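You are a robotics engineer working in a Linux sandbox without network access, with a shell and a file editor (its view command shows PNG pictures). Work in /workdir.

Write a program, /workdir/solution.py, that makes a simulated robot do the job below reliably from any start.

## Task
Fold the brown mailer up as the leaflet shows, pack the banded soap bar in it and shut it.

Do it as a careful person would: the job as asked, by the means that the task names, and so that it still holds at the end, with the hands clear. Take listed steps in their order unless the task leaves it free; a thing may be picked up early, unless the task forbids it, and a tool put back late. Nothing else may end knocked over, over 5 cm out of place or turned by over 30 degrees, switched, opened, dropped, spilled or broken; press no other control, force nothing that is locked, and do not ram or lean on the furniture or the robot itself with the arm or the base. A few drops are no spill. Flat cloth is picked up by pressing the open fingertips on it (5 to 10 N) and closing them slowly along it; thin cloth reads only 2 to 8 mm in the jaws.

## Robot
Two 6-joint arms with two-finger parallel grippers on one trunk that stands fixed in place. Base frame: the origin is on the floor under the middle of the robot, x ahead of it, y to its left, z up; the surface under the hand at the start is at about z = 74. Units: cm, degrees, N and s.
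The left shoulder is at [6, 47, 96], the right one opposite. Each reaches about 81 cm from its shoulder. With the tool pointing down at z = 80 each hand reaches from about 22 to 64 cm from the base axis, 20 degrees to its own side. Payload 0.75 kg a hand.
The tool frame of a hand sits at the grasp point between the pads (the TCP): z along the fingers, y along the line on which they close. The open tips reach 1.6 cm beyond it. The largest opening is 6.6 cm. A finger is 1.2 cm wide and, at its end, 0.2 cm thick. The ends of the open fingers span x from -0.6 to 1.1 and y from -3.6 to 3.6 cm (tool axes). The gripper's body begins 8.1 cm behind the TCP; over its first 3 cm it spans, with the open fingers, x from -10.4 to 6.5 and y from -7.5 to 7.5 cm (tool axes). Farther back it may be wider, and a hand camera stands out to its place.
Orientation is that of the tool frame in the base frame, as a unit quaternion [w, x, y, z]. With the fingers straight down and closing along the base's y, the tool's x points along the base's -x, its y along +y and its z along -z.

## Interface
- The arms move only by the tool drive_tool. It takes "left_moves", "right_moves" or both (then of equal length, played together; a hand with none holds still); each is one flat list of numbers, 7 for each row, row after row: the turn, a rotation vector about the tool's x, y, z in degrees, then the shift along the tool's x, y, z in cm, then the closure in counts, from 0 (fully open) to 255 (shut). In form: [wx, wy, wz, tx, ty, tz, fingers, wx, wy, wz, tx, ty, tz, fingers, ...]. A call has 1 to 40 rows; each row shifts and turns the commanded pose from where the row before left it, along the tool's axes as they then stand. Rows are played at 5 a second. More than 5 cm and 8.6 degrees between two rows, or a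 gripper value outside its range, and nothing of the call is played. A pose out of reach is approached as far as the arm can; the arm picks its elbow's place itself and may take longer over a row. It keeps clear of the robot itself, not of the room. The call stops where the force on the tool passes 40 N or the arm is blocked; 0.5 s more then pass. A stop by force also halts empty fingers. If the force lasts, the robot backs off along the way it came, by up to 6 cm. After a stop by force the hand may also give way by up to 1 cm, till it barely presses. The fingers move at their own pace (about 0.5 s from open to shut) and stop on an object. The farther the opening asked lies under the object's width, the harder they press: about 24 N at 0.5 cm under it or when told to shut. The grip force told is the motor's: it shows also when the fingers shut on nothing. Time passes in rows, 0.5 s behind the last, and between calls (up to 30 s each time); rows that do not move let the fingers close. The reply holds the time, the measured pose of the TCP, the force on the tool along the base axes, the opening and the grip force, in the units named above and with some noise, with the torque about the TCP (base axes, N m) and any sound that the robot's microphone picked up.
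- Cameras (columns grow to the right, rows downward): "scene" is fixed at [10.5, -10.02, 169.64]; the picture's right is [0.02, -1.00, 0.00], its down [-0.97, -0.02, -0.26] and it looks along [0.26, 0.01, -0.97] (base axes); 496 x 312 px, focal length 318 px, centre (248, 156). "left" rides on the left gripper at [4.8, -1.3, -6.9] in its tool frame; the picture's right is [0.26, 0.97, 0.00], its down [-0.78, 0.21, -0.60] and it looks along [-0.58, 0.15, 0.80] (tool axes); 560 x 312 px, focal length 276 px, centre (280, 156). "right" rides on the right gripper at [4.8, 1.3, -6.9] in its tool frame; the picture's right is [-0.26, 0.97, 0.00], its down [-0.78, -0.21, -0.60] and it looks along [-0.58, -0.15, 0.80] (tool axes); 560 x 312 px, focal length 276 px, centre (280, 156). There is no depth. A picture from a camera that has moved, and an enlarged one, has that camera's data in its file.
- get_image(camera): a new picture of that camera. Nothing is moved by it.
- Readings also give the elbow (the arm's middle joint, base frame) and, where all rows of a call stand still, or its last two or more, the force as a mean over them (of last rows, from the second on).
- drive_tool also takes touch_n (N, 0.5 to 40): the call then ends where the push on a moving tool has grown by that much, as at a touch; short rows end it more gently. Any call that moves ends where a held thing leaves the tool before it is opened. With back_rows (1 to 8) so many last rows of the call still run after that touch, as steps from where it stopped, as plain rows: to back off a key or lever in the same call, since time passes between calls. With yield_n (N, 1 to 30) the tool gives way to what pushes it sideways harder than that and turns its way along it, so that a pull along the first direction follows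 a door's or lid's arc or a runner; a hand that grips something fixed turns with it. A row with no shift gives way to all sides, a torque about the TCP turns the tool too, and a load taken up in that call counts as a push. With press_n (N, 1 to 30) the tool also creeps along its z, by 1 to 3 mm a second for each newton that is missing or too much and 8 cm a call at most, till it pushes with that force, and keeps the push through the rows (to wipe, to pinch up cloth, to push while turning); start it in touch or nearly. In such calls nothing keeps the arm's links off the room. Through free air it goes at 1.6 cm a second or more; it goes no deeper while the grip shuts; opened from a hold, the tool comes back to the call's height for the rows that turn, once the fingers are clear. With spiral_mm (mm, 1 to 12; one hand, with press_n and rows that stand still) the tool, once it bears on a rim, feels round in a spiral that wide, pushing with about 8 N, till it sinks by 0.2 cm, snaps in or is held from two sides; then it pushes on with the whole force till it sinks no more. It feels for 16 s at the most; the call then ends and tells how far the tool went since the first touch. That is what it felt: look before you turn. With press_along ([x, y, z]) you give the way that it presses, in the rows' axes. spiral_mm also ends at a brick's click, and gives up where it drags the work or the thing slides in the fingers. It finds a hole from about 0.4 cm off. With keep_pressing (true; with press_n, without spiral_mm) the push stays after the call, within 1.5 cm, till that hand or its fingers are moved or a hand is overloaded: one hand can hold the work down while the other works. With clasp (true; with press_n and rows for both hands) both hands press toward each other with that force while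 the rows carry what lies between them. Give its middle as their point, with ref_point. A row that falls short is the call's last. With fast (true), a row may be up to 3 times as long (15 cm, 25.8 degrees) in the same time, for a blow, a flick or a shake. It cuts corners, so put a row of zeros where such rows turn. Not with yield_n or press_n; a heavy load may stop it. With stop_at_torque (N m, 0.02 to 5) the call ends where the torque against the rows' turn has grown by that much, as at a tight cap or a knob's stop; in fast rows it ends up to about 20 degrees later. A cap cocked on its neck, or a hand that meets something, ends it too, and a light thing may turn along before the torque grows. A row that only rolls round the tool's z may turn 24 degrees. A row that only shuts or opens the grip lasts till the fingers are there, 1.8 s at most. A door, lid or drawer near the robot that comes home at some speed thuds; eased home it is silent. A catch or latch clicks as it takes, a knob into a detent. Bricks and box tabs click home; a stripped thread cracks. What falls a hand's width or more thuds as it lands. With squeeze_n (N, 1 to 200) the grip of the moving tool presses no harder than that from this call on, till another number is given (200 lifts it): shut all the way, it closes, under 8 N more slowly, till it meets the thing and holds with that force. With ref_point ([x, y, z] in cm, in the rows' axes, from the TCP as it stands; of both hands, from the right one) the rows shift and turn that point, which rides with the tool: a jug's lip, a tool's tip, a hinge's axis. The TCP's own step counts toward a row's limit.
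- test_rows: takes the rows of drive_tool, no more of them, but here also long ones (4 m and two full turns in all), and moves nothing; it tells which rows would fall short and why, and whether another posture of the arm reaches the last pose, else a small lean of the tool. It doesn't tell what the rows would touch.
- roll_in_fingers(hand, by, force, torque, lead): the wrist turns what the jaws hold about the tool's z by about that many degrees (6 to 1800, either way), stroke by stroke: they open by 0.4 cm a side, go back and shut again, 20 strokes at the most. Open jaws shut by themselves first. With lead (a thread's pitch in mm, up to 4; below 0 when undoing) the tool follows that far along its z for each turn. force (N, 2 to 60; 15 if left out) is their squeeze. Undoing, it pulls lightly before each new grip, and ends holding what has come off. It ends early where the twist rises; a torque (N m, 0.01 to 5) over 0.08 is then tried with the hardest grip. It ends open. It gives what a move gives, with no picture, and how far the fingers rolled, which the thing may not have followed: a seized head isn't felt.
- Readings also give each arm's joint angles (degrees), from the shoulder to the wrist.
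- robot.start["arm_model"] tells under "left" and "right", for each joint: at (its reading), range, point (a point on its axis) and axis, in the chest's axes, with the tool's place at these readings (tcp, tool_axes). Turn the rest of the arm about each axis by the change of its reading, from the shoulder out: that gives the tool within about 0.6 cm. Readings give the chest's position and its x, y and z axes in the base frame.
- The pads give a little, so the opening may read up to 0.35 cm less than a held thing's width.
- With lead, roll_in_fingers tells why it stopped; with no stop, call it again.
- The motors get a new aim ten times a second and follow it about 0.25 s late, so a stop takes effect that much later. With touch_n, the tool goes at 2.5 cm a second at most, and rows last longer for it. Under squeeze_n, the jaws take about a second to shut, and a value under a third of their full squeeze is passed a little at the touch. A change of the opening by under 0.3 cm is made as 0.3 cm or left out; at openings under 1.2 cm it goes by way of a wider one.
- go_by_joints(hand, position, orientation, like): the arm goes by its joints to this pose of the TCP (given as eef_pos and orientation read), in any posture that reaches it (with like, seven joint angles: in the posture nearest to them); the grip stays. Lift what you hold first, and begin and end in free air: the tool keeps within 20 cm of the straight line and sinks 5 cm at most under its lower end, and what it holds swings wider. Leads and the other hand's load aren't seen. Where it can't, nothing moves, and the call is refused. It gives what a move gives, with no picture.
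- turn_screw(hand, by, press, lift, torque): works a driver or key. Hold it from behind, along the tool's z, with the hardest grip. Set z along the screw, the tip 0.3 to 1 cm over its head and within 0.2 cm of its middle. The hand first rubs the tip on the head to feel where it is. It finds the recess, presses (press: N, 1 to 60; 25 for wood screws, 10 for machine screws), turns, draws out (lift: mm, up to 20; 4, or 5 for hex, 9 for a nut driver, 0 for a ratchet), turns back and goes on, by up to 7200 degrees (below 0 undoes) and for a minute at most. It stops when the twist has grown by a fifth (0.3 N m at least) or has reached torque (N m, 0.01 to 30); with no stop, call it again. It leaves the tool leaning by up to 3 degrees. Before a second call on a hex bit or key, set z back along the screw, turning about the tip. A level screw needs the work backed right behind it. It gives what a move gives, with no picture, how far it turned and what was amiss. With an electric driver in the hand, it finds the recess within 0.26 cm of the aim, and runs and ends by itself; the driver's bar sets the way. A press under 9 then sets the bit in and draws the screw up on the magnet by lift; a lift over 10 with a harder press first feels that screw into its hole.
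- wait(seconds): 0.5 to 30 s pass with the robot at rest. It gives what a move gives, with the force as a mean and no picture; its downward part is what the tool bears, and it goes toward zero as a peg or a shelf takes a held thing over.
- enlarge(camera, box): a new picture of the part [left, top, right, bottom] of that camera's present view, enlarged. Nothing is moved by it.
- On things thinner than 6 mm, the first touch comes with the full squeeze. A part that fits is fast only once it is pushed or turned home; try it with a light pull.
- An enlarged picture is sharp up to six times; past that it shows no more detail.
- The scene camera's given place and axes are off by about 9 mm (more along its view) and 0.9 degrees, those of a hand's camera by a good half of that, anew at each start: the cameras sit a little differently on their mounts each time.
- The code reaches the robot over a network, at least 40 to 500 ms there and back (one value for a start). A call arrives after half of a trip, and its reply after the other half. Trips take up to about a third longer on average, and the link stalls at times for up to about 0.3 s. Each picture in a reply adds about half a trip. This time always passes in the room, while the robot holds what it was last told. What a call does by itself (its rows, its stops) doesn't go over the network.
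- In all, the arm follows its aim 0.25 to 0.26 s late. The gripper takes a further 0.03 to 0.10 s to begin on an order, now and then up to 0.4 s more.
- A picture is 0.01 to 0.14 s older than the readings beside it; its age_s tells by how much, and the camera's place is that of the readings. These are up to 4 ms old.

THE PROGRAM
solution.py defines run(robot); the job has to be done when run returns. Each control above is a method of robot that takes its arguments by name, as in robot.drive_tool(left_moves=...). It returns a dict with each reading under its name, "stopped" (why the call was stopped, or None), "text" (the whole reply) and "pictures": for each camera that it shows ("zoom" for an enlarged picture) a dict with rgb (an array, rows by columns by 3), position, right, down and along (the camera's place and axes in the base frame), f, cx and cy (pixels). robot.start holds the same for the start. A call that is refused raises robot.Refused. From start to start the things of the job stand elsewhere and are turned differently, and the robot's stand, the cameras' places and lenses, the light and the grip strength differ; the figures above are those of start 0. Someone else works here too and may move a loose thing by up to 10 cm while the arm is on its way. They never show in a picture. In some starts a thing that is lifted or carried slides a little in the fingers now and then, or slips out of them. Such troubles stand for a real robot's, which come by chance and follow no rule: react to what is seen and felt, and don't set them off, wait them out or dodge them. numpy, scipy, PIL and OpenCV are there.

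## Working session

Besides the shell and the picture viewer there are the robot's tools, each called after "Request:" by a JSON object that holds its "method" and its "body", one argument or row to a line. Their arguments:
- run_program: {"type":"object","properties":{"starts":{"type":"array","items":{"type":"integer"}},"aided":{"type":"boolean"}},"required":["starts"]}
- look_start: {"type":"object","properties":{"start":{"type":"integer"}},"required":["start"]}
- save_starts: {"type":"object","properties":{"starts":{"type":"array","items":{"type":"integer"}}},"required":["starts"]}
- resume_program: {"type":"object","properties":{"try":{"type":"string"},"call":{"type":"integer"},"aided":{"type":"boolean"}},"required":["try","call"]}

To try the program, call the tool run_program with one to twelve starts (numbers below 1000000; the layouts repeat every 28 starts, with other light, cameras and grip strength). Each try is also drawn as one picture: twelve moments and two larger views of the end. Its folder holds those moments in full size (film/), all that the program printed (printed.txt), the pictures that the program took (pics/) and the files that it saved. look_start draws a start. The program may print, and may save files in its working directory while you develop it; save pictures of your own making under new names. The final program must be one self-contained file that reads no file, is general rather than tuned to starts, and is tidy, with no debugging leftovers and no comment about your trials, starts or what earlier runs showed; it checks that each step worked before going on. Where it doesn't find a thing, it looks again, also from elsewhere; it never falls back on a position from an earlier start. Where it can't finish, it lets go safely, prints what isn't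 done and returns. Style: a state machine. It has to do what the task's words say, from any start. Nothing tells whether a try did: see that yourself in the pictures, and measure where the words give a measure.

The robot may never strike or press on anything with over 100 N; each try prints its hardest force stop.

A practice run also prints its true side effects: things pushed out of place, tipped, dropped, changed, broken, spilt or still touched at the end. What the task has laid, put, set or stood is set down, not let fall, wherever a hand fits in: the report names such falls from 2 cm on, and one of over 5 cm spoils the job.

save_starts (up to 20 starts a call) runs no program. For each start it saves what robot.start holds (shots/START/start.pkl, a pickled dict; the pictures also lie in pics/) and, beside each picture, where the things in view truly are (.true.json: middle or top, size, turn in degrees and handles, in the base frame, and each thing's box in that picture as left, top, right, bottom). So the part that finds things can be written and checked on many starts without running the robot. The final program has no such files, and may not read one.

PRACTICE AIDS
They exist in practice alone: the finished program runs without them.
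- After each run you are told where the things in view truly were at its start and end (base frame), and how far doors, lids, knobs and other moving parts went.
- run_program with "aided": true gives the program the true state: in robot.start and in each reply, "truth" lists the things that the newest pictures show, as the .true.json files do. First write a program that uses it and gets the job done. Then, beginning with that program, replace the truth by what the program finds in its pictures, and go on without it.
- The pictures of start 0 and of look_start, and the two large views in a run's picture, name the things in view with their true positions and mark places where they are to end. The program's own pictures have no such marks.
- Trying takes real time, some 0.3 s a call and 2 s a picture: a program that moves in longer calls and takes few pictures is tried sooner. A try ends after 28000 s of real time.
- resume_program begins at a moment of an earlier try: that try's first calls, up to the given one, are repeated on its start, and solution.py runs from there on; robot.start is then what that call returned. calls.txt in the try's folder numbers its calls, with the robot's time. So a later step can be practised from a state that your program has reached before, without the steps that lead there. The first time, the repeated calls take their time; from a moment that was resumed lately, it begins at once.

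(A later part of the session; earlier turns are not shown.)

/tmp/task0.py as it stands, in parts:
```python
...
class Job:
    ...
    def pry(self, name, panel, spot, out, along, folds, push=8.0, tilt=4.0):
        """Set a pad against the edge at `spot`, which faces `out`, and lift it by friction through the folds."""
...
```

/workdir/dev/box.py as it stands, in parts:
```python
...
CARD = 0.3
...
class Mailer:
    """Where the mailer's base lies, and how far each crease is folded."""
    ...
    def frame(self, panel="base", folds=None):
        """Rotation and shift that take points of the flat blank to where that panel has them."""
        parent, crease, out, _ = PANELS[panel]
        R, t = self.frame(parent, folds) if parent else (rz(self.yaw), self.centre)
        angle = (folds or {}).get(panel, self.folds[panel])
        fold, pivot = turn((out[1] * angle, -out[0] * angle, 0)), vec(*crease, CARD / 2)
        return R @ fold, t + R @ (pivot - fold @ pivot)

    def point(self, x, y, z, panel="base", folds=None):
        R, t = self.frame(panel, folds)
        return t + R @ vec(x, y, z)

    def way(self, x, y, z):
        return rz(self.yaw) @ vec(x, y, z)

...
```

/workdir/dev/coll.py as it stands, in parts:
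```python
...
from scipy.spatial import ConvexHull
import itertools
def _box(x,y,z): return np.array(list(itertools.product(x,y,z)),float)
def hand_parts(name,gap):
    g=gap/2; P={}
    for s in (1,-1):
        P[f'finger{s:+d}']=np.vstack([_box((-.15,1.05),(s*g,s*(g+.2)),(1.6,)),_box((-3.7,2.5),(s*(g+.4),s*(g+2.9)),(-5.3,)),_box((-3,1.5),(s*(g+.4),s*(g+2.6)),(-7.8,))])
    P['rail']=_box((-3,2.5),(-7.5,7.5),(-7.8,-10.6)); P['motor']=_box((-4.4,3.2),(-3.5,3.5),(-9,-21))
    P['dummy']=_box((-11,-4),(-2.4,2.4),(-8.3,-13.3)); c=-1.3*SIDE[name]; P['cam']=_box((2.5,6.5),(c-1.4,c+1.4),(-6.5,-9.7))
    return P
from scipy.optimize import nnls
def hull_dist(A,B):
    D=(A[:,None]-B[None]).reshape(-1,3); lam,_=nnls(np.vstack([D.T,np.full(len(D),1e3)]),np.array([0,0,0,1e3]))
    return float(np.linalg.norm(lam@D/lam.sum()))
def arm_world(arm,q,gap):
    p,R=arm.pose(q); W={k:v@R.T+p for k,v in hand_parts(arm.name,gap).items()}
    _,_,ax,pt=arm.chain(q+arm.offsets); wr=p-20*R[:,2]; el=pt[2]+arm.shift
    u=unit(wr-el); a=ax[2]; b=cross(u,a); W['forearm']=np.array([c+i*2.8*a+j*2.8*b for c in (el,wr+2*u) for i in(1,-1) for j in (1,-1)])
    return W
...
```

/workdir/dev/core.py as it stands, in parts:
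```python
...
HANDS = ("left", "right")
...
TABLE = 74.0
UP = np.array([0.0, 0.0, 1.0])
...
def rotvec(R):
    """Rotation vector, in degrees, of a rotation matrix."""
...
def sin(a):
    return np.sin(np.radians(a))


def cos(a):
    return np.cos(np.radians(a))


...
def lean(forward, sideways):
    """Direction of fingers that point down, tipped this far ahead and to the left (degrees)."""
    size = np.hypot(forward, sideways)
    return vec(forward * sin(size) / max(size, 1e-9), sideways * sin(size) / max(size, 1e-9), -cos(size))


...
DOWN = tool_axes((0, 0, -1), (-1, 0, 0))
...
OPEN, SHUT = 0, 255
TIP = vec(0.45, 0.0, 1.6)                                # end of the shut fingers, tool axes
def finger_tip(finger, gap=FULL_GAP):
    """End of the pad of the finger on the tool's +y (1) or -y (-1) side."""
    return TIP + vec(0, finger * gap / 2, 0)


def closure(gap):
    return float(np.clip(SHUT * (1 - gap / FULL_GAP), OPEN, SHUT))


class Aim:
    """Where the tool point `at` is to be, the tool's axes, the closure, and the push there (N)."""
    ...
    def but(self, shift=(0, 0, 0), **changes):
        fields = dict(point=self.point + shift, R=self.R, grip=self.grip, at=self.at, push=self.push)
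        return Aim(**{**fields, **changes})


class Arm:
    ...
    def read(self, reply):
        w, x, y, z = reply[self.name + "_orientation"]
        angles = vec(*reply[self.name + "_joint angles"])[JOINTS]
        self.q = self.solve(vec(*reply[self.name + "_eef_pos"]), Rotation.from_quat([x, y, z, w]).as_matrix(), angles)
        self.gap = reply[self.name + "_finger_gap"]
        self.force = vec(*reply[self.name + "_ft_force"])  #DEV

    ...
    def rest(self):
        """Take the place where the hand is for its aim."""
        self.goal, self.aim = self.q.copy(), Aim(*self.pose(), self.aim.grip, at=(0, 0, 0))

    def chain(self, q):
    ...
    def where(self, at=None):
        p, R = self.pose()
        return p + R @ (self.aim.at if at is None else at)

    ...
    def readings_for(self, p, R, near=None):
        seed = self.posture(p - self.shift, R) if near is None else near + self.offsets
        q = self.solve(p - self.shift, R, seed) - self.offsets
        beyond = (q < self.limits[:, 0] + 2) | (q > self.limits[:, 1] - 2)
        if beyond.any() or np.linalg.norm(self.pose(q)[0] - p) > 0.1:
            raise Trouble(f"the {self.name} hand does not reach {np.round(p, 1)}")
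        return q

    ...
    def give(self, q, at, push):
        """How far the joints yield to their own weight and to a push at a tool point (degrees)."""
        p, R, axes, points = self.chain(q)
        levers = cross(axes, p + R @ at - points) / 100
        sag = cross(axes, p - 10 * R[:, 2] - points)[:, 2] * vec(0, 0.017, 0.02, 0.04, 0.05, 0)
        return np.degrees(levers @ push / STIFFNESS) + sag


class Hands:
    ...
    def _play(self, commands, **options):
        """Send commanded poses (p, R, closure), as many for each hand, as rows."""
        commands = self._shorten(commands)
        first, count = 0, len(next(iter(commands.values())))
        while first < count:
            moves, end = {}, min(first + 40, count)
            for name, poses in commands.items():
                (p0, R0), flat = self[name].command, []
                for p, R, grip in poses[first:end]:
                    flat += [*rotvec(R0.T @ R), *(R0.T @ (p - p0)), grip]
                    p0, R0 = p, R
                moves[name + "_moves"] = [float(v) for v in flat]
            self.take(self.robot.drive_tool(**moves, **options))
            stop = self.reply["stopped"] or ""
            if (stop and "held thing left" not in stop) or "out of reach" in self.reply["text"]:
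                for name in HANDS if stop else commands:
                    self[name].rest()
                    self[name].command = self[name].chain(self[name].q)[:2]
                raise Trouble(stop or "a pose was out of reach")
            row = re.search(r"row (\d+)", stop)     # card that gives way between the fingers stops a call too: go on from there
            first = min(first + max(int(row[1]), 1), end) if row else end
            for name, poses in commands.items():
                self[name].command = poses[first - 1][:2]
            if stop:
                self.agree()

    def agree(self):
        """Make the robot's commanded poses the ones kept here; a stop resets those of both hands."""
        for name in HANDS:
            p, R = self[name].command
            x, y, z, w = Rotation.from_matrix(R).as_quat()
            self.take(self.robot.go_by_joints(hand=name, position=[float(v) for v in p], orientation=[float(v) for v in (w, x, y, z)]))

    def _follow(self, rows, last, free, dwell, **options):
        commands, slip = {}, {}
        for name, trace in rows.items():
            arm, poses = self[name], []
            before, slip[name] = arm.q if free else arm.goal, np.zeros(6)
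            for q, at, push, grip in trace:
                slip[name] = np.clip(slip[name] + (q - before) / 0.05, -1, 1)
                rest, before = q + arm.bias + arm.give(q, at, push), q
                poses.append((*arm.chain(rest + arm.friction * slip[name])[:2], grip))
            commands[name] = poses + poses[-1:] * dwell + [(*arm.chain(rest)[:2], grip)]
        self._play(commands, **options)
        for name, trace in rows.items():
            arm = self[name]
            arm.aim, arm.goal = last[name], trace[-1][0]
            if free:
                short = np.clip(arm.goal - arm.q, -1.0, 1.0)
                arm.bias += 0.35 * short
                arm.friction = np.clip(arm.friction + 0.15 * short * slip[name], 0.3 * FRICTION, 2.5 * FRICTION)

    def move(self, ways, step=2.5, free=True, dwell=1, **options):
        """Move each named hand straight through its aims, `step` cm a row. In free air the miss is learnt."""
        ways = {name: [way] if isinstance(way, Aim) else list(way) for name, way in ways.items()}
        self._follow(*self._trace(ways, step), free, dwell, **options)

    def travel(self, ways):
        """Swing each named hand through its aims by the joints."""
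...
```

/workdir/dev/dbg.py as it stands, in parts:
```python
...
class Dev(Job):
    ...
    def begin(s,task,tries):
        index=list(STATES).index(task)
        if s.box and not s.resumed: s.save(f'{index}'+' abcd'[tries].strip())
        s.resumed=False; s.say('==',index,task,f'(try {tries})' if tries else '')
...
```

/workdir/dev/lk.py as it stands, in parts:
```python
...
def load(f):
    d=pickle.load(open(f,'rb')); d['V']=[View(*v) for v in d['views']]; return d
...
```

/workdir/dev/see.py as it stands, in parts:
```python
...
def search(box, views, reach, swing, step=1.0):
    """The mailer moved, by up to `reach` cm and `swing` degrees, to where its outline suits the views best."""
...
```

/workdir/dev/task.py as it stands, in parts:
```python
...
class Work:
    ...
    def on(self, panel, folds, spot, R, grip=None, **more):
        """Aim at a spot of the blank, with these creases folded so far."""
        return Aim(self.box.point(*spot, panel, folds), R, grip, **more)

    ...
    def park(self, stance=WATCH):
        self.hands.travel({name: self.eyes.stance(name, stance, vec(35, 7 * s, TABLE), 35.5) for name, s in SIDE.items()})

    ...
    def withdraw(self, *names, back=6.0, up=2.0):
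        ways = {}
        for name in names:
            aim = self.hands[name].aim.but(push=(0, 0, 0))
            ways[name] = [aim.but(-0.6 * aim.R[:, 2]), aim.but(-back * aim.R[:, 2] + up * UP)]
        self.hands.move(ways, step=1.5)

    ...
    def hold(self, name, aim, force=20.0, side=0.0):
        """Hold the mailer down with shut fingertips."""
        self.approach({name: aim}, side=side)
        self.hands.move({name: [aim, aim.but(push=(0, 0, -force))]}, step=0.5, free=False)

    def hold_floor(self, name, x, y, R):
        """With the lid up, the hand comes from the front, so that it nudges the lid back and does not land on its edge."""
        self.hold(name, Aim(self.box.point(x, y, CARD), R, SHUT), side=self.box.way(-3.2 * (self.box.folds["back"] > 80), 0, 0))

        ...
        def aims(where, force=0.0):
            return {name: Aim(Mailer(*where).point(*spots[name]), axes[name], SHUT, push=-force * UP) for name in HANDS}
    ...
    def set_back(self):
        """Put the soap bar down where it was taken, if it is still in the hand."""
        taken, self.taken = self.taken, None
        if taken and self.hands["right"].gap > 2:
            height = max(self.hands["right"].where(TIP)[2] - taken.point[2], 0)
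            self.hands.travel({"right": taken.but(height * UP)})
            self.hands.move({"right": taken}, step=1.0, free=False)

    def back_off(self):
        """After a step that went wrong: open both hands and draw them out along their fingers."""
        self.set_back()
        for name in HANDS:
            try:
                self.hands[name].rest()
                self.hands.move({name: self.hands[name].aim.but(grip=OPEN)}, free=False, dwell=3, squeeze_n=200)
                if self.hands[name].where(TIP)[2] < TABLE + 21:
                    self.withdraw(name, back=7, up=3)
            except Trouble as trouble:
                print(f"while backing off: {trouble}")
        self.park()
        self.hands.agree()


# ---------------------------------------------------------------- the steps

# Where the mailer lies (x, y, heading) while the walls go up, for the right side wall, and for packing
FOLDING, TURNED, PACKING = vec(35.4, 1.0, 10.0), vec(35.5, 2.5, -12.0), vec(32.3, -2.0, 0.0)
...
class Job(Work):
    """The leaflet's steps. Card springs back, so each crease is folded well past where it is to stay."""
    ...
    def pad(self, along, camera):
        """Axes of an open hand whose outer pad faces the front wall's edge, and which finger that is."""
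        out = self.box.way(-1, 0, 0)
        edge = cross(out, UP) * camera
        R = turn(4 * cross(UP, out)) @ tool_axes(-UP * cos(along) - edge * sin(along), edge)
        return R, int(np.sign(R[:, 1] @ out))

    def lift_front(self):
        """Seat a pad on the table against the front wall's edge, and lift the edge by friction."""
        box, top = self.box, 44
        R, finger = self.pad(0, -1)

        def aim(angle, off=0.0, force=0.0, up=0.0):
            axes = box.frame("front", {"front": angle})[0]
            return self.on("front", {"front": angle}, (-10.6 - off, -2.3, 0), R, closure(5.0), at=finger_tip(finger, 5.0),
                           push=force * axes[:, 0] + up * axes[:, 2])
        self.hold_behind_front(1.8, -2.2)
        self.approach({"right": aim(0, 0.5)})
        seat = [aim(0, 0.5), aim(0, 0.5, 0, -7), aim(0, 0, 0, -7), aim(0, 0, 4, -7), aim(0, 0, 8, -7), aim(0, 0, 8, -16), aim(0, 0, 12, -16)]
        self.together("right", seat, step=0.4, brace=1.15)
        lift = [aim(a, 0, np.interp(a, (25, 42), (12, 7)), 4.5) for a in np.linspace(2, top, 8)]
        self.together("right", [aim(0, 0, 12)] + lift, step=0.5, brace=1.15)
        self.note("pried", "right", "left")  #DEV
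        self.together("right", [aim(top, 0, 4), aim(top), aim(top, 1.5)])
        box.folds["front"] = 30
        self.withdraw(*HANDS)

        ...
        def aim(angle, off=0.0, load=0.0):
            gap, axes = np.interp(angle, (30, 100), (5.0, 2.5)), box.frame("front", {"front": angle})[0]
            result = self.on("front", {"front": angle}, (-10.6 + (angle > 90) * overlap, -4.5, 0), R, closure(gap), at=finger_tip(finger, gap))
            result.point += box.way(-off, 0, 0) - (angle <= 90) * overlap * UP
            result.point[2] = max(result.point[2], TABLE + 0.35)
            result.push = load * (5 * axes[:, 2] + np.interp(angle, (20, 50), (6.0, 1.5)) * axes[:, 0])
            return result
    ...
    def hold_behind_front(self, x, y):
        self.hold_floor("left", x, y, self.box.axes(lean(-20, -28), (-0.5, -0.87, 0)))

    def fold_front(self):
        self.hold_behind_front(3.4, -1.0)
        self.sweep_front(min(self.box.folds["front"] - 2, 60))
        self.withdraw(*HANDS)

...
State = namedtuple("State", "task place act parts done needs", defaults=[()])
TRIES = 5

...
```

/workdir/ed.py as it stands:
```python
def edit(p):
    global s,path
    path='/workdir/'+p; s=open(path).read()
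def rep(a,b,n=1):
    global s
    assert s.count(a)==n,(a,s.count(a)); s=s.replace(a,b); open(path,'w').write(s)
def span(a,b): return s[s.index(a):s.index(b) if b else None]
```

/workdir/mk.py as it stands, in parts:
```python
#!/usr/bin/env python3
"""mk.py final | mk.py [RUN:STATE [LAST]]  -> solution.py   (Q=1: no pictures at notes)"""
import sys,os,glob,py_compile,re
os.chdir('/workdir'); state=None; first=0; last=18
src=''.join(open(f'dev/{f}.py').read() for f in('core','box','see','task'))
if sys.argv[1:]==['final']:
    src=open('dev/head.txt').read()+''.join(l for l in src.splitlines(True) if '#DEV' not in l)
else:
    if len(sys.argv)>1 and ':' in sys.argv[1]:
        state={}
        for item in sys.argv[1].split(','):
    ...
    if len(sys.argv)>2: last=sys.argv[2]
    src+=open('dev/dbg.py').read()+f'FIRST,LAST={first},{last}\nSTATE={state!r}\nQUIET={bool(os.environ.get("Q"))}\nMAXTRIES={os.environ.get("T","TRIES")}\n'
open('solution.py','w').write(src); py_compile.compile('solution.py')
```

```bash
cd /workdir; cat > /tmp/pry.py <<'E'
import pickle
exec(''.join(open(f'/workdir/dev/{f}.py').read() for f in('core','box','see','task','coll')))
np.set_printoptions(precision=1,suppress=True,linewidth=200)
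class Rob: start=pickle.load(open('/workdir/shots/5/start.pkl','rb'))
job=Job(Rob()); H=job.hands
def test(place,x,y,ln,xa,force=20,brace=1.15,ry_=-2.3):
    job.box=box=Mailer(*place); R,finger=job.pad(0,-1); out=[]
    for angle,f,up in((0,12,-16),(20,12,4.5),(44,7,4.5)):
        axes=box.frame('front',{'front':angle})[0]
        r=job.on('front',{'front':angle},(-10.6,ry_,0),R,closure(5.0),at=finger_tip(finger,5.0),push=f*axes[:,0]+up*axes[:,2])
        l=Aim(box.point(x,y,CARD),box.axes(lean(*ln),xa),SHUT,push=-force*UP-brace*r.push*(1,1,0))
        qs={}
        for h,a in(('left',l),('right',r)):
            q=H[h].readings_for(a.tcp,a.R); qs[h]=q+H[h].give(q,a.at,a.push)
        W={h:arm_world(H[h],qs[h],{'left':0,'right':5}[h]) for h in HANDS}
        out.append(min((round(hull_dist(A,C),1),k,n) for k,A in W['left'].items() for n,C in W['right'].items()))
    return out,qs['left']
for place in((35.6,1.3,7),(35.6,-3,9.4),(35.4,1,13)):
  print(place)
  for a in [(1.8,-2.2,(-20,-28),(-0.5,-0.87,0)),(2.4,-2.2,(-26,-36),(-0.5,-0.87,0),24,1.0),(2.4,-2.2,(-30,-25),(-0.5,-0.87,0),24,1.0),(2.4,-2.2,(-20,-28),(0,-1,0),24,1.0),(2.4,-2.2,(-28,-28),(-0.2,-0.87,0),24,1.0),(2.4,-2.2,(-28,-28),(-0.8,-0.6,0),24,1.0)]:
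    print('  ',a,*test(place,*a))
E
python3 /tmp/pry.py
```

```text
(35.6, 1.3, 7)
   (1.8, -2.2, (-20, -28), (-0.5, -0.87, 0)) [(0.0, 'cam', 'finger-1'), (0.0, 'cam', 'finger-1'), (0.0, 'cam', 'finger-1')] [48.5 54.8 71.3 37.3 55.1 86.9]
   (2.4, -2.2, (-26, -36), (-0.5, -0.87, 0), 24, 1.0) [(0.0, 'cam', 'finger-1'), (0.0, 'cam', 'finger-1'), (0.6, 'cam', 'finger-1')] [44.4 57.8 71.4 44.9 57.3 76.8]
   (2.4, -2.2, (-30, -25), (-0.5, -0.87, 0), 24, 1.0) [(0.0, 'cam', 'finger-1'), (0.0, 'cam', 'finger-1'), (0.5, 'cam', 'finger-1')] [45.6 63.4 56.2 33.6 70.1 96.3]
   (2.4, -2.2, (-20, -28), (0, -1, 0), 24, 1.0) [(0.0, 'cam', 'finger-1'), (0.0, 'cam', 'finger-1'), (1.1, 'motor', 'finger-1')] [ 47.6  55.3  70.9  35.5  55.3 121.2]
   (2.4, -2.2, (-28, -28), (-0.2, -0.87, 0), 24, 1.0) [(0.0, 'cam', 'finger-1'), (0.0, 'cam', 'finger-1'), (1.8, 'cam', 'finger-1')] [ 45.5  60.5  62.6  36.2  64.9 110.7]
   (2.4, -2.2, (-28, -28), (-0.8, -0.6, 0), 24, 1.0) [(0.0, 'cam', 'finger-1'), (0.0, 'cam', 'finger-1'), (0.0, 'cam', 'finger-1')] [45.4 61.3 60.9 35.8 65.5 61.5]
(35.6, -3, 9.4)
   (1.8, -2.2, (-20, -28), (-0.5, -0.87, 0)) [(0.0, 'cam', 'finger-1'), (0.0, 'cam', 'finger-1'), (0.0, 'cam', 'finger-1')] [52.2 59.9 60.6 35.6 56.3 96. ]
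   (2.4, -2.2, (-26, -36), (-0.5, -0.87, 0), 24, 1.0) [(0.0, 'cam', 'finger-1'), (0.0, 'cam', 'finger-1'), (0.5, 'cam', 'finger-1')] [48.2 62.2 62.2 44.  56.7 85. ]Traceback (most recent call last):
  File "/tmp/pry.py", line 21, in <module>
    print('  ',a,*test(place,*a))
                  ~~~~^^^^^^^^^^
  File "/tmp/pry.py", line 14, in test
    q=H[h].readings_for(a.tcp,a.R); qs[h]=q+H[h].give(q,a.at,a.push)
  File "<string>", line 231, in readings_for
Trouble: the left hand does not reach [39.  -3.7 75.3]
```

```bash
cd /workdir; cat >> /tmp/pry.py <<'E'
E
python3 - <<'E'
s=open('/tmp/pry.py').read()
s=s[:s.index('for place in')]
s+='''
import itertools
from multiprocessing import Pool
def ev(a):
    f,sd,roll=a
    try:
        r=[test(p,2.2,-2.2,(f,sd),(cos(roll),sin(roll),0),22,1.0) for p in((35.6,1.3,7),(36,-4.6,7),(35.4,2,13))]
    except Trouble: return None
    qs=np.array([q for _,q in r])
    return min(min(o) for o,_ in r),a,qs.min(0).round(),qs.max(0).round()
if __name__=='__main__':
    R=[r for r in Pool(8).map(ev,list(itertools.product((-10,-20,-28,-36),(-20,-28,-36,-44,-52),range(-180,180,20)))) if r]
    R.sort(key=lambda r:-r[0][0])
    for r in R[:25]: print(r)
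'''
open('/tmp/pry2.py','w').write(s)
E
nproc; time python3 /tmp/pry2.py
```

```text
2
((0.9, 'cam', 'finger-1'), (-20, -52, -120), array([43., 52., 72., 67., 44., 30.]), array([48., 61., 93., 81., 48., 47.]))
((0.4, 'cam', 'finger-1'), (-28, -52, -100), array([42., 56., 65., 64., 51., 79.]), array([47., 65., 88., 75., 56., 95.]))
((0.4, 'rail', 'dummy'), (-28, -52, -60), array([ 42.,  55.,  66.,  64.,  51., 119.]), array([ 47.,  65.,  88.,  75.,  56., 134.]))
((0.3, 'rail', 'finger-1'), (-28, -44, -140), array([43., 55., 57., 52., 51., 30.]), array([48., 66., 83., 62., 58., 45.]))
((0.2, 'rail', 'dummy'), (-28, -52, -80), array([ 42.,  55.,  66.,  64.,  51., 103.]), array([ 47.,  65.,  88.,  75.,  56., 119.]))
((0.2, 'rail', 'dummy'), (-28, -52, -40), array([ 42.,  55.,  66.,  64.,  51., 130.]), array([ 47.,  65.,  89.,  75.,  56., 146.]))
((0.1, 'rail', 'finger-1'), (-28, -52, -140), array([41., 56., 63., 63., 52.,  9.]), array([47., 66., 86., 74., 57., 25.]))
((0.1, 'cam', 'finger-1'), (-28, -52, -120), array([42., 56., 64., 63., 52., 43.]), array([47., 66., 87., 74., 56., 59.]))
((0.1, 'rail', 'finger-1'), (-28, -52, 120), array([ 42.,  56.,  62.,  62.,  52., -59.]), array([ 47.,  66.,  86.,  73.,  57., -43.]))
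((0.0, 'cam', 'dummy'), (-10, -20, -180), array([52., 51., 45., 20., 48., 39.]), array([56., 65., 75., 24., 63., 48.]))
((0.0, 'cam', 'dummy'), (-10, -20, -160), array([52., 51., 46., 20., 48., 58.]), array([56., 65., 75., 24., 62., 67.]))
((0.0, 'cam', 'finger+1'), (-10, -20, -140), array([52., 50., 47., 20., 47., 78.]), array([56., 64., 76., 24., 62., 88.]))
((0.0, 'cam', 'cam'), (-10, -20, -120), array([ 52.,  50.,  48.,  21.,  47., 100.]), array([ 56.,  64.,  76.,  25.,  61., 109.]))
((0.0, 'cam', 'finger-1'), (-10, -20, -100), array([ 52.,  50.,  49.,  21.,  47., 121.]), array([ 56.,  63.,  77.,  25.,  61., 131.]))
((0.0, 'cam', 'finger-1'), (-10, -20, -80), array([ 52.,  50.,  50.,  21.,  47., 142.]), array([ 56.,  63.,  77.,  25.,  60., 152.]))
((0.0, 'cam', 'finger-1'), (-10, -20, -60), array([ 53.,  50.,  50.,  21.,  47., 162.]), array([ 57.,  63.,  77.,  25.,  60., 172.]))
((0.0, 'cam', 'finger-1'), (-10, -20, -20), array([  53.,   50.,   49.,   21.,   47., -160.]), array([  57.,   63.,   77.,   25.,   61., -150.]))
((0.0, 'cam', 'finger-1'), (-10, -20, 0), array([  53.,   50.,   49.,   21.,   47., -141.]), array([  57.,   63.,   76.,   25.,   61., -131.]))
((0.0, 'cam', 'finger-1'), (-10, -20, 20), array([  53.,   50.,   48.,   21.,   47., -121.]), array([  57.,   64.,   76.,   25.,   61., -112.]))
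((0.0, 'dummy', 'cam'), (-10, -20, 40), array([  53.,   50.,   47.,   21.,   48., -100.]), array([ 57.,  64.,  75.,  25.,  62., -91.]))
((0.0, 'dummy', 'cam'), (-10, -20, 60), array([ 53.,  50.,  46.,  21.,  48., -79.]), array([ 57.,  65.,  75.,  25.,  62., -69.]))
((0.0, 'dummy', 'cam'), (-10, -20, 80), array([ 53.,  51.,  45.,  21.,  48., -57.]), array([ 57.,  65.,  74.,  24.,  63., -48.]))
((0.0, 'dummy', 'cam'), (-10, -20, 100), array([ 53.,  51.,  44.,  21.,  48., -36.]), array([ 57.,  65.,  74.,  24.,  63., -27.]))
((0.0, 'dummy', 'finger-1'), (-10, -20, 120), array([ 52.,  51.,  44.,  20.,  48., -17.]), array([57., 66., 74., 24., 63., -7.]))
((0.0, 'cam', 'dummy'), (-10, -20, 140), array([52., 51., 44., 20., 48.,  2.]), array([56., 66., 74., 24., 63., 12.]))
real	0m5.840s
user	0m10.251s
sys	0m0.162s
```

```bash
cd /workdir; cat dev/core.py dev/box.py dev/see.py dev/task.py > solution.py; cat >> solution.py <<'E'

def run(robot):
    import itertools
    job=Job(robot); H=job.hands; out=open('out.txt','w')
    def cmd(h,a):
        q=H[h].readings_for(a.tcp,a.R); return H[h].chain(q+H[h].give(q,a.at,a.push))[:2]
    def margin(place,x,y,ln,xa,force,brace,gap=5.0,angle=0,f=12,up=-16,ry_=-2.3):
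        job.box=box=Mailer(*place); R,finger=job.pad(0,-1)
        axes=box.frame('front',{'front':angle})[0]
        r=job.on('front',{'front':angle},(-10.6,ry_,0),R,closure(gap),at=finger_tip(finger,gap),push=f*axes[:,0]+up*axes[:,2])
        l=Aim(box.point(x,y,CARD),box.axes(lean(*ln),xa),SHUT,push=-force*UP-brace*r.push*(1,1,0))
        (pl,Rl),(pr,Rr)=cmd('left',l),cmd('right',r)
        W=box.way(1,0,0)
        poses={'left':[(pl,Rl,255)]*40,'right':[(pr+W*(-4+0.3*i),Rr,closure(gap)) for i in range(40)]}
        moves={}
        for name,P in poses.items():
            (p0,R0),flat=H[name].command,[]
            for p,R,g in P:
                flat+=[*rotvec(R0.T@R),*(R0.T@(p-p0)),g]; p0,R0=p,R
            moves[name+'_moves']=[float(v) for v in flat]
        t=robot.test_rows(**moves)['text']
        m=re.search(r'row (\d+)[^;]*?other arm',t)
        return (round(-4+0.3*(int(m[1])-1),1) if m else None),t
    job.box=box=Mailer(35.6,0,7); R,_=job.pad(0,-1)
    H.travel({'left':Aim((36,25,92),DOWN),'right':Aim((32,-25,92),DOWN)})
    H.travel({'left':Aim(box.point(3,2,7),box.axes(lean(-20,-28),(-0.5,-0.87,0)),SHUT),'right':Aim(box.point(-13,-5,6),R,closure(5))})
    print(margin((35.6,1.3,7),1.8,-2.2,(-20,-28),(-0.5,-0.87,0),20,1.15),file=out,flush=True)
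    for place in ((35.6,1.3,7),(35.6,-3,9.4)):
      for ln in ((-20,-28),(-26,-36),(-20,-44),(-14,-44),(-20,-52)):
        row=[]
        for roll in (-160,-140,-120,-100,-80,-60):
            try: row.append((margin(place,1.8,-2.2,ln,(cos(roll),sin(roll),0),20,1.15)[0],margin(place,1.8,-2.2,ln,(cos(roll),sin(roll),0),20,1.15,angle=10,up=4.5)[0]))
            except Trouble: row.append('x')
        print(place,ln,row,file=out,flush=True)
E
```

```text
(no output)
```

Request:
{"method": "run_program", "body": {
  "starts": [12],
  "aided": true
}}

```text
start 12: the program ran to its end; ended at 19 s after 123 calls; force stops 0; side effects: none; picture: runs/104_start12/film.png
truly, at the start (base frame, cm): brown mailer middle [32.5, 1.7, 74.1], turned -110.0 degrees; banded soap bar middle [37.0, -28.6, 75.5], turned 2.0 degrees; brown mailer inside top [32.8, 1.5, 74.3], turned -110.0 degrees; guest soap middle [44.8, -37.0, 76.7], turned -93.0 degrees; guest soap middle [38.8, -37.0, 76.7], turned -88.0 degrees; guest soap middle [32.8, -37.0, 76.7], turned -92.0 degrees; guest soap middle [26.8, -37.0, 76.7], turned -87.0 degrees; brown mailer right lid wing middle [43.9, -12.8, 74.1], turned to 0.0 degrees (shut 90.0, open 0.0); brown mailer left outer wall middle [36.4, 12.6, 74.1], turned to -0.0 degrees (shut 90.0, open 0.0); brown mailer back wall middle [39.9, -1.0, 74.1], turned to -0.0 degrees (shut 90.0, open 0.0); brown mailer left back ear middle [43.4, 9.1, 74.1], turned to 0.0 degrees (shut 90.0, open 0.0); brown mailer front wall middle [25.1, 4.4, 74.1], turned to 0.0 degrees (shut 90.0, open 0.0); brown mailer left wall top middle [37.5, 15.5, 74.1], turned to -0.0 degrees (shut 90.0, open 0.0); brown mailer left front ear middle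 [28.8, 14.4, 74.1], turned to -0.0 degrees (shut 90.0, open 0.0); brown mailer right back ear middle [36.1, -11.1, 74.1], turned to 0.0 degrees (shut 90.0, open 0.0); brown mailer left inner wall middle [38.5, 18.3, 74.1], turned to -0.0 degrees (shut 90.0, open 0.0)
truly, at the end (base frame, cm): brown mailer middle [32.5, 1.7, 74.1], turned -110.0 degrees; banded soap bar middle [37.0, -28.6, 75.5], turned 2.0 degrees; brown mailer inside top [32.8, 1.5, 74.3], turned -110.0 degrees; brown mailer right front ear middle [21.5, -5.8, 74.1], turned to -0.0 degrees (shut 90.0, open 0.0); brown mailer right outer wall middle [28.5, -9.2, 74.1], turned to -0.0 degrees (shut 90.0, open 0.0); brown mailer right wall top middle [27.4, -12.1, 74.1], turned to -0.0 degrees (shut 90.0, open 0.0); brown mailer back wall middle [39.9, -1.0, 74.1], turned to -0.0 degrees (shut 90.0, open 0.0); brown mailer right inner wall middle [26.4, -15.0, 74.1], turned to -0.0 degrees (shut 90.0, open 0.0); brown mailer left back ear middle [43.4, 9.1, 74.1], turned to 0.0 degrees (shut 90.0, open 0.0); brown mailer left outer wall middle [36.4, 12.6, 74.1], turned to -0.0 degrees (shut 90.0, open 0.0); brown mailer front wall middle [25.1, 4.4, 74.1], turned to 0.0 degrees (shut 90.0, open 0.0); brown mailer lid middle [47.2, -3.7, 74.1], turned to -0.0 degrees (shut 90.0, open 0.0); brown mailer left lid wing middle [50.5, 5.4, 74.1], turned to 0.0 degrees (shut 90.0, open 0.0); brown mailer right back ear middle [36.1, -11.1, 74.1], turned to 0.0 degrees (shut 90.0, open 0.0); brown mailer left wall top middle [37.5, 15.5, 74.1], turned to -0.0 degrees (shut 90.0, open 0.0); brown mailer left inner wall middle [38.5, 18.3, 74.1], turned to -0.0 degrees (shut 90.0, open 0.0)
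truly, parts that move: brown mailer right lid wing turns from 90 (shut) to 0 (open) degrees: 0 at the start, 0 to 0 on the way, 0 at the end; brown mailer left outer wall turns from 90 (shut) to 0 (open) degrees: -0 at the start, -0 to -0 on the way, -0 at the end; brown mailer back wall turns from 90 (shut) to 0 (open) degrees: -0 at the start, -0 to -0 on the way, -0 at the end; brown mailer left back ear turns from 90 (shut) to 0 (open) degrees: 0 at the start, 0 to 0 on the way, 0 at the end; brown mailer front wall turns from 90 (shut) to 0 (open) degrees: 0 at the start, 0 to 0 on the way, 0 at the end; brown mailer left wall top turns from 90 (shut) to 0 (open) degrees: -0 at the start, -0 to -0 on the way, -0 at the end; brown mailer left front ear turns from 90 (shut) to 0 (open) degrees: -0 at the start, -0 to -0 on the way, -0 at the end; brown mailer right back ear turns from 90 (shut) to 0 (open) degrees: 0 at the start, 0 to 0 on the way, 0 at the end
```

```bash
cd /workdir; cut -c1-900 runs/104_start12/out.txt
```

```text
(1.7, 'right hand would fall short: row 20, 21, 22, 23, 24, 25, 26, 27, 28, 29, 30, 31, 32, 33, 34, 35, 36, 37, 38, 39, 40 (row 20: the arm would meet the other arm; short by 0.4 cm and 0.0 degrees; another posture of the arm reaches the last pose)')
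(35.6, 1.3, 7) (-20, -28) [(0.5, 2.9), (1.4, 2.9), (1.7, 2.9), (2.3, 2.6), (2.6, 2.9), (2.3, 2.6)]
(35.6, 1.3, 7) (-26, -36) [(5.3, 4.4), (5.3, 4.4), (4.7, 4.1), (4.4, 4.1), (4.7, 4.1), (4.4, 4.1)]
(35.6, 1.3, 7) (-20, -44) [(4.1, 4.4), (4.1, 4.7), (3.5, 4.4), (3.5, 4.1), (3.5, 4.7), (3.5, 4.1)]
(35.6, 1.3, 7) (-14, -44) [(2.0, 2.3), (2.3, 2.6), (2.0, 2.3), (2.0, 2.3), (2.0, 2.3), (1.7, 2.0)]
(35.6, 1.3, 7) (-20, -52) [(None, None), (None, None), (None, None), (None, None), (None, None), (None, None)]
(35.6, -3, 9.4) (-20, -28) [(-0.1, -1.6), (-0.1, -1.3), (-0.4, 0.5), (0.8, 0.8), (0.8, 0.8), (0.5, 0.2)]
(35.6, -3, 9.4) (-26, -36) [(5.0, 3.8), (5.0, 4.1), (4.7, 3.8), (4.4, 3.8), (4.7, 4.1), (4.4, 3.8)]
(35.6, -3, 9.4) (-20, -44) [(3.8, 3.8), (3.8, 4.1), (3.5, 3.8), (3.2, 3.5), (3.2, 3.8), (3.2, 3.2)]
(35.6, -3, 9.4) (-14, -44) [(2.0, 1.7), (2.3, 2.0), (2.0, 2.0), (2.0, 1.7), (1.7, 1.7), (1.4, 1.4)]
(35.6, -3, 9.4) (-20, -52) [(None, None), (None, None), (None, None), (None, None), (None, None), (None, None)]
```

```bash
cd /workdir; python3 - <<'E'
s=open('solution.py').read()
s=s[:s.index("    print(margin((35.6,1.3,7),1.8")]+'''
    for place,y in (((35.6,1.3,7),-2.3),((35.6,3,14),-2.3),((36.4,-1,6),-2.3),((35.6,-3,9.4),-2.3),((35.6,-3,9.4),2.3),((36,-6,6),2.3),((35.6,1.3,7),2.3)):
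      for ln in ((-24,-27),(-25,-31),(-27,-29)):
        row=[]
        for roll in (-95,-75,-60):
            try: row.append((margin(place,2.2,y,ln,(cos(roll),sin(roll),0),22,1.05,ry_=y)[0],margin(place,2.2,y,ln,(cos(roll),sin(roll),0),22,1.05,angle=10,up=4.5,ry_=y)[0]))
            except Trouble: row.append('x')
        a=Aim(job.box.point(2.2,y,CARD),job.box.axes(lean(*ln),(cos(-75),sin(-75),0)))
        try: q=H['left'].readings_for(a.tcp,a.R).round()
        except Trouble: q=None
        print(place,y,ln,row,q,file=out,flush=True)
'''
open('solution.py','w').write(s)
E
```

```text
(no output)
```

Request:
{"method": "run_program", "body": {
  "starts": [12],
  "aided": true
}}

```text
start 12: the program ran to its end; ended at 20 s after 128 calls; force stops 0; side effects: none; picture: runs/105_start12/film.png
truly, at the start (base frame, cm): brown mailer middle [32.5, 1.7, 74.1], turned -110.0 degrees; banded soap bar middle [37.0, -28.6, 75.5], turned 2.0 degrees; brown mailer inside top [32.8, 1.5, 74.3], turned -110.0 degrees; guest soap middle [44.8, -37.0, 76.7], turned -93.0 degrees; guest soap middle [38.8, -37.0, 76.7], turned -88.0 degrees; guest soap middle [32.8, -37.0, 76.7], turned -92.0 degrees; guest soap middle [26.8, -37.0, 76.7], turned -87.0 degrees; brown mailer right lid wing middle [43.9, -12.8, 74.1], turned to 0.0 degrees (shut 90.0, open 0.0); brown mailer left outer wall middle [36.4, 12.6, 74.1], turned to -0.0 degrees (shut 90.0, open 0.0); brown mailer back wall middle [39.9, -1.0, 74.1], turned to -0.0 degrees (shut 90.0, open 0.0); brown mailer left back ear middle [43.4, 9.1, 74.1], turned to 0.0 degrees (shut 90.0, open 0.0); brown mailer front wall middle [25.1, 4.4, 74.1], turned to 0.0 degrees (shut 90.0, open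 0.0); brown mailer left wall top middle [37.5, 15.5, 74.1], turned to -0.0 degrees (shut 90.0, open 0.0); brown mailer left front ear middle [28.8, 14.4, 74.1], turned to -0.0 degrees (shut 90.0, open 0.0); brown mailer right back ear middle [36.1, -11.1, 74.1], turned to 0.0 degrees (shut 90.0, open 0.0); brown mailer left inner wall middle [38.5, 18.3, 74.1], turned to -0.0 degrees (shut 90.0, open 0.0)
truly, at the end (base frame, cm): brown mailer middle [32.5, 1.7, 74.1], turned -110.0 degrees; banded soap bar middle [37.0, -28.6, 75.5], turned 2.0 degrees; brown mailer inside top [32.8, 1.5, 74.3], turned -110.0 degrees; brown mailer right front ear middle [21.5, -5.8, 74.1], turned to -0.0 degrees (shut 90.0, open 0.0); brown mailer right outer wall middle [28.5, -9.2, 74.1], turned to -0.0 degrees (shut 90.0, open 0.0); brown mailer right wall top middle [27.4, -12.1, 74.1], turned to -0.0 degrees (shut 90.0, open 0.0); brown mailer back wall middle [39.9, -1.0, 74.1], turned to -0.0 degrees (shut 90.0, open 0.0); brown mailer right inner wall middle [26.4, -15.0, 74.1], turned to -0.0 degrees (shut 90.0, open 0.0); brown mailer left back ear middle [43.4, 9.1, 74.1], turned to 0.0 degrees (shut 90.0, open 0.0); brown mailer left outer wall middle [36.4, 12.6, 74.1], turned to -0.0 degrees (shut 90.0, open 0.0); brown mailer front wall middle [25.1, 4.4, 74.1], turned to 0.0 degrees (shut 90.0, open 0.0); brown mailer lid middle [47.2, -3.7, 74.1], turned to -0.0 degrees (shut 90.0, open 0.0); brown mailer left lid wing middle [50.5, 5.4, 74.1], turned to 0.0 degrees (shut 90.0, open 0.0); brown mailer right back ear middle [36.1, -11.1, 74.1], turned to 0.0 degrees (shut 90.0, open 0.0); brown mailer left wall top middle [37.5, 15.5, 74.1], turned to -0.0 degrees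 (shut 90.0, open 0.0); brown mailer left inner wall middle [38.5, 18.3, 74.1], turned to -0.0 degrees (shut 90.0, open 0.0)
truly, parts that move: brown mailer right lid wing turns from 90 (shut) to 0 (open) degrees: 0 at the start, 0 to 0 on the way, 0 at the end; brown mailer left outer wall turns from 90 (shut) to 0 (open) degrees: -0 at the start, -0 to -0 on the way, -0 at the end; brown mailer back wall turns from 90 (shut) to 0 (open) degrees: -0 at the start, -0 to -0 on the way, -0 at the end; brown mailer left back ear turns from 90 (shut) to 0 (open) degrees: 0 at the start, 0 to 0 on the way, 0 at the end; brown mailer front wall turns from 90 (shut) to 0 (open) degrees: 0 at the start, 0 to 0 on the way, 0 at the end; brown mailer left wall top turns from 90 (shut) to 0 (open) degrees: -0 at the start, -0 to -0 on the way, -0 at the end; brown mailer left front ear turns from 90 (shut) to 0 (open) degrees: -0 at the start, -0 to -0 on the way, -0 at the end; brown mailer right back ear turns from 90 (shut) to 0 (open) degrees: 0 at the start, 0 to 0 on the way, 0 at the end
```

```bash
cd /workdir; cut -c1-900 $(ls -d runs/* | tail -1)/out.txt; python3 -c "
import pickle; s=pickle.load(open('shots/5/start.pkl','rb')); print(s['arm_model']['left']['range'])"
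```

```text
(35.6, 1.3, 7) -2.3 (-24, -27) [(3.2, 4.4), (2.9, 4.4), (2.6, 4.1)] [ 43.  57.  65.  42.  60. 138.]
(35.6, 1.3, 7) -2.3 (-25, -31) [(5.0, 4.4), (5.0, 4.4), (4.7, 4.4)] [ 42.  56.  68.  48.  58. 134.]
(35.6, 1.3, 7) -2.3 (-27, -29) [(5.6, 4.7), (5.6, 5.0), (5.6, 4.7)] [ 42.  58.  64.  46.  62. 136.]
(35.6, 3, 14) -2.3 (-24, -27) [(4.7, 5.0), (4.4, 4.7), (4.1, 4.7)] [ 42.  52.  76.  46.  52. 137.]
(35.6, 3, 14) -2.3 (-25, -31) [(5.0, 5.3), (5.0, 5.3), (4.7, 5.0)] [ 41.  51.  79.  52.  51. 132.]
(35.6, 3, 14) -2.3 (-27, -29) [(5.6, 5.9), (5.6, 5.9), (5.3, 5.9)] [ 41.  53.  75.  50.  55. 135.]
(36.4, -1, 6) -2.3 (-24, -27) [(1.4, 2.0), (1.4, 2.0), (1.1, 2.0)] [ 45.  62.  55.  40.  64. 142.]
(36.4, -1, 6) -2.3 (-25, -31) [(5.0, 3.8), (5.0, 3.8), (5.0, 3.8)] [ 44.  61.  58.  46.  61. 138.]
(36.4, -1, 6) -2.3 (-27, -29) [(4.1, 3.2), (4.4, 3.2), (3.8, 2.9)] [ 43.  63.  53.  44.  66. 141.]
(35.6, -3, 9.4) -2.3 (-24, -27) [(1.1, 1.4), (0.8, 2.0), (0.8, 0.2)] [ 47.  62.  54.  41.  61. 147.]
(35.6, -3, 9.4) -2.3 (-25, -31) [(5.0, 4.1), (5.0, 4.1), (4.4, 4.1)] [ 46.  61.  58.  47.  58. 142.]
(35.6, -3, 9.4) -2.3 (-27, -29) [(3.5, 2.9), (3.5, 2.9), (2.9, 2.6)] [ 45.  63.  53.  45.  62. 145.]
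(35.6, -3, 9.4) 2.3 (-24, -27) [(4.1, 4.7), (4.1, 4.7), (3.5, 4.7)] [ 44.  54.  70.  44.  56. 138.]
(35.6, -3, 9.4) 2.3 (-25, -31) [(5.0, 5.0), (5.0, 5.0), (4.7, 4.7)] [ 43.  54.  73.  50.  54. 133.]
(35.6, -3, 9.4) 2.3 (-27, -29) [(5.6, 5.3), (5.6, 5.3), (5.3, 5.3)] [ 43.  56.  70.  48.  58. 136.]
(36, -6, 6) 2.3 (-24, -27) [(1.1, 2.0), (1.4, 2.0), (1.1, 0.5)] [ 45.  61.  56.  41.  63. 142.]
(36, -6, 6) 2.3 (-25, -31) [(5.0, 3.5), (5.0, 3.8), (5.0, 3.8)] [ 44.  60.  60.  46.  60. 138.]
(36, -6, 6) 2.3 (-27, -29) [(3.8, 2.9), (4.1, 2.9), (3.5, 2.6)] [ 44.  62.  55.  44.  65. 141.]
(35.6, 1.3, 7) 2.3 (-24, -27) [(4.4, 4.4), (4.4, 4.4), (4.4, 4.1)] [ 40.  51.  78.  45.  57. 130.]
(35.6, 1.3, 7) 2.3 (-25, -31) [(4.7, 4.4), (4.7, 4.4), (4.7, 4.4)] [ 39.  51.  81.  50.  56. 125.]
(35.6, 1.3, 7) 2.3 (-27, -29) [(5.6, 5.0), (5.6, 5.0), (5.3, 4.7)] [ 39.  52.  77.  48.  59. 128.]
[[-175.0, 175.0], [-104.0, 70.0], [0.0, 0.0], [2.0, 178.0], [-175.0, 175.0], [-105.0, 126.0], [-175.0, 175.0]]
```

```bash
cd /workdir; python3 - <<'E'
exec(open('/workdir/ed.py').read())
edit('dev/task.py')
rep('''        box, top = self.box, 44
        R, finger = self.pad(0, -1)
''','''        box, top = self.box, 44
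        (R, finger), y = self.pad(0, -1), 2.3 if box.centre[1] < -1.5 else -2.3
''')
rep('(-10.6 - off, -2.3, 0)','(-10.6 - off, y, 0)')
rep('self.hold_behind_front(1.8, -2.2)','self.hold_behind_front(2.1, y)')
rep('step=0.4, brace=1.15','step=0.4, brace=1.1')
rep('step=0.5, brace=1.15','step=0.5, brace=1.1')
rep('''        self.hold_floor("left", x, y, self.box.axes(lean(-20, -28), (-0.5, -0.87, 0)))
''','''        self.hold("left", Aim(self.box.point(x, y, CARD), self.box.axes(lean(-25, -31), (0.17, -1, 0)), SHUT), 22)
''')
rep('self.hold_behind_front(3.4, -1.0)','self.hold_behind_front(3.4, -1.0 + 2.0 * (self.box.centre[1] < -1.5))')
rep(span('    def back_off(self):','\n\n# ---------------------------------------------------------------- the steps'),'''    def back_off(self):
        """After a step that went wrong: open both hands and draw them out along their fingers."""
        hands, waiting = self.hands, list(HANDS)
        with suppress(Trouble):
            self.set_back()
        hands.slacken()
        for name in HANDS * 2:
            with suppress(Trouble):
                if name in waiting:
                    hands.move({name: hands[name].aim.but(grip=closure(hands[name].gap + 3))}, free=False, dwell=3, squeeze_n=200)
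                    if hands[name].where(TIP)[2] < TABLE + 21:
                        self.withdraw(name, back=7, up=3)
                    waiting.remove(name)
        self.park()
''')
rep('TRIES = 5','TRIES = 7')
edit('dev/core.py')
rep('''                for name in HANDS if stop else commands:
                    self[name].rest()
                    self[name].command = self[name].chain(self[name].q)[:2]
''','''                self.slacken()
''')
rep('''    def _follow(self''','''    def slacken(self):
        """Stop pushing, and take the places where the hands are for their aims."""
        for arm in self.arms.values():
            arm.rest()
            arm.command = arm.chain(arm.q + arm.bias + arm.give(arm.q, TIP, np.zeros(3)))[:2]
        self.agree()

    def _follow(self''')
edit('dev/dbg.py')
rep("' abcd'[tries]","' abcdefgh'[tries]")
E
./mock.py "range(1,3)"; SH=-5 ./mock.py "range(1,3)" 1 -1.6 -4;  SH=5 ./mock.py "range(1,3)" -1 1.6 4; grep -n "hold_floor" dev/task.py
```

```text
1 lift the front wall
  together:95<lift_front:290 rl  l.rail/r.rail=1.0
  together:95<lift_front:292 rl  l.rail/r.rail=0.8 l.rail/r.finger-1=1.1
  together:95<lift_front:294 rl  l.rail/r.rail=0.9 l.rail/r.finger-1=1.1
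2 fold the front wall up
rows 299
1 lift the front wall
  together:95<lift_front:290 rl  l.rail/r.rail=1.0
  together:95<lift_front:292 rl  l.rail/r.rail=0.8 l.rail/r.finger-1=1.1
  together:95<lift_front:294 rl  l.rail/r.rail=0.9 l.rail/r.finger-1=1.1
2 fold the front wall up
rows 296
1 lift the front wall
  approach:57<lift_front:288 r  r.rail/beam=1.1
  together:95<lift_front:290 rl  r.rail/beam=0.9 l.rail/r.rail=1.0
  together:95<lift_front:292 rl  l.rail/r.rail=0.8 l.rail/r.finger-1=1.1
  together:95<lift_front:294 rl  l.rail/r.rail=0.9 l.rail/r.finger-1=1.1
2 fold the front wall up
rows 302
78:    def hold_floor(self, name, x, y, R):
329:        self.hold_floor("right", -2, -13.9, self.held("right", 35, 90, 0))
351:            self.hold_floor("right", -1.0, 1.0, box.axes(lean(5, 12), (0, -1, 0)))
412:        self.hold_floor(other, x, y, self.held(other, *stance))
```

```bash
cd /workdir; Q=1 ./mk.py
```

```text
(no output)
```

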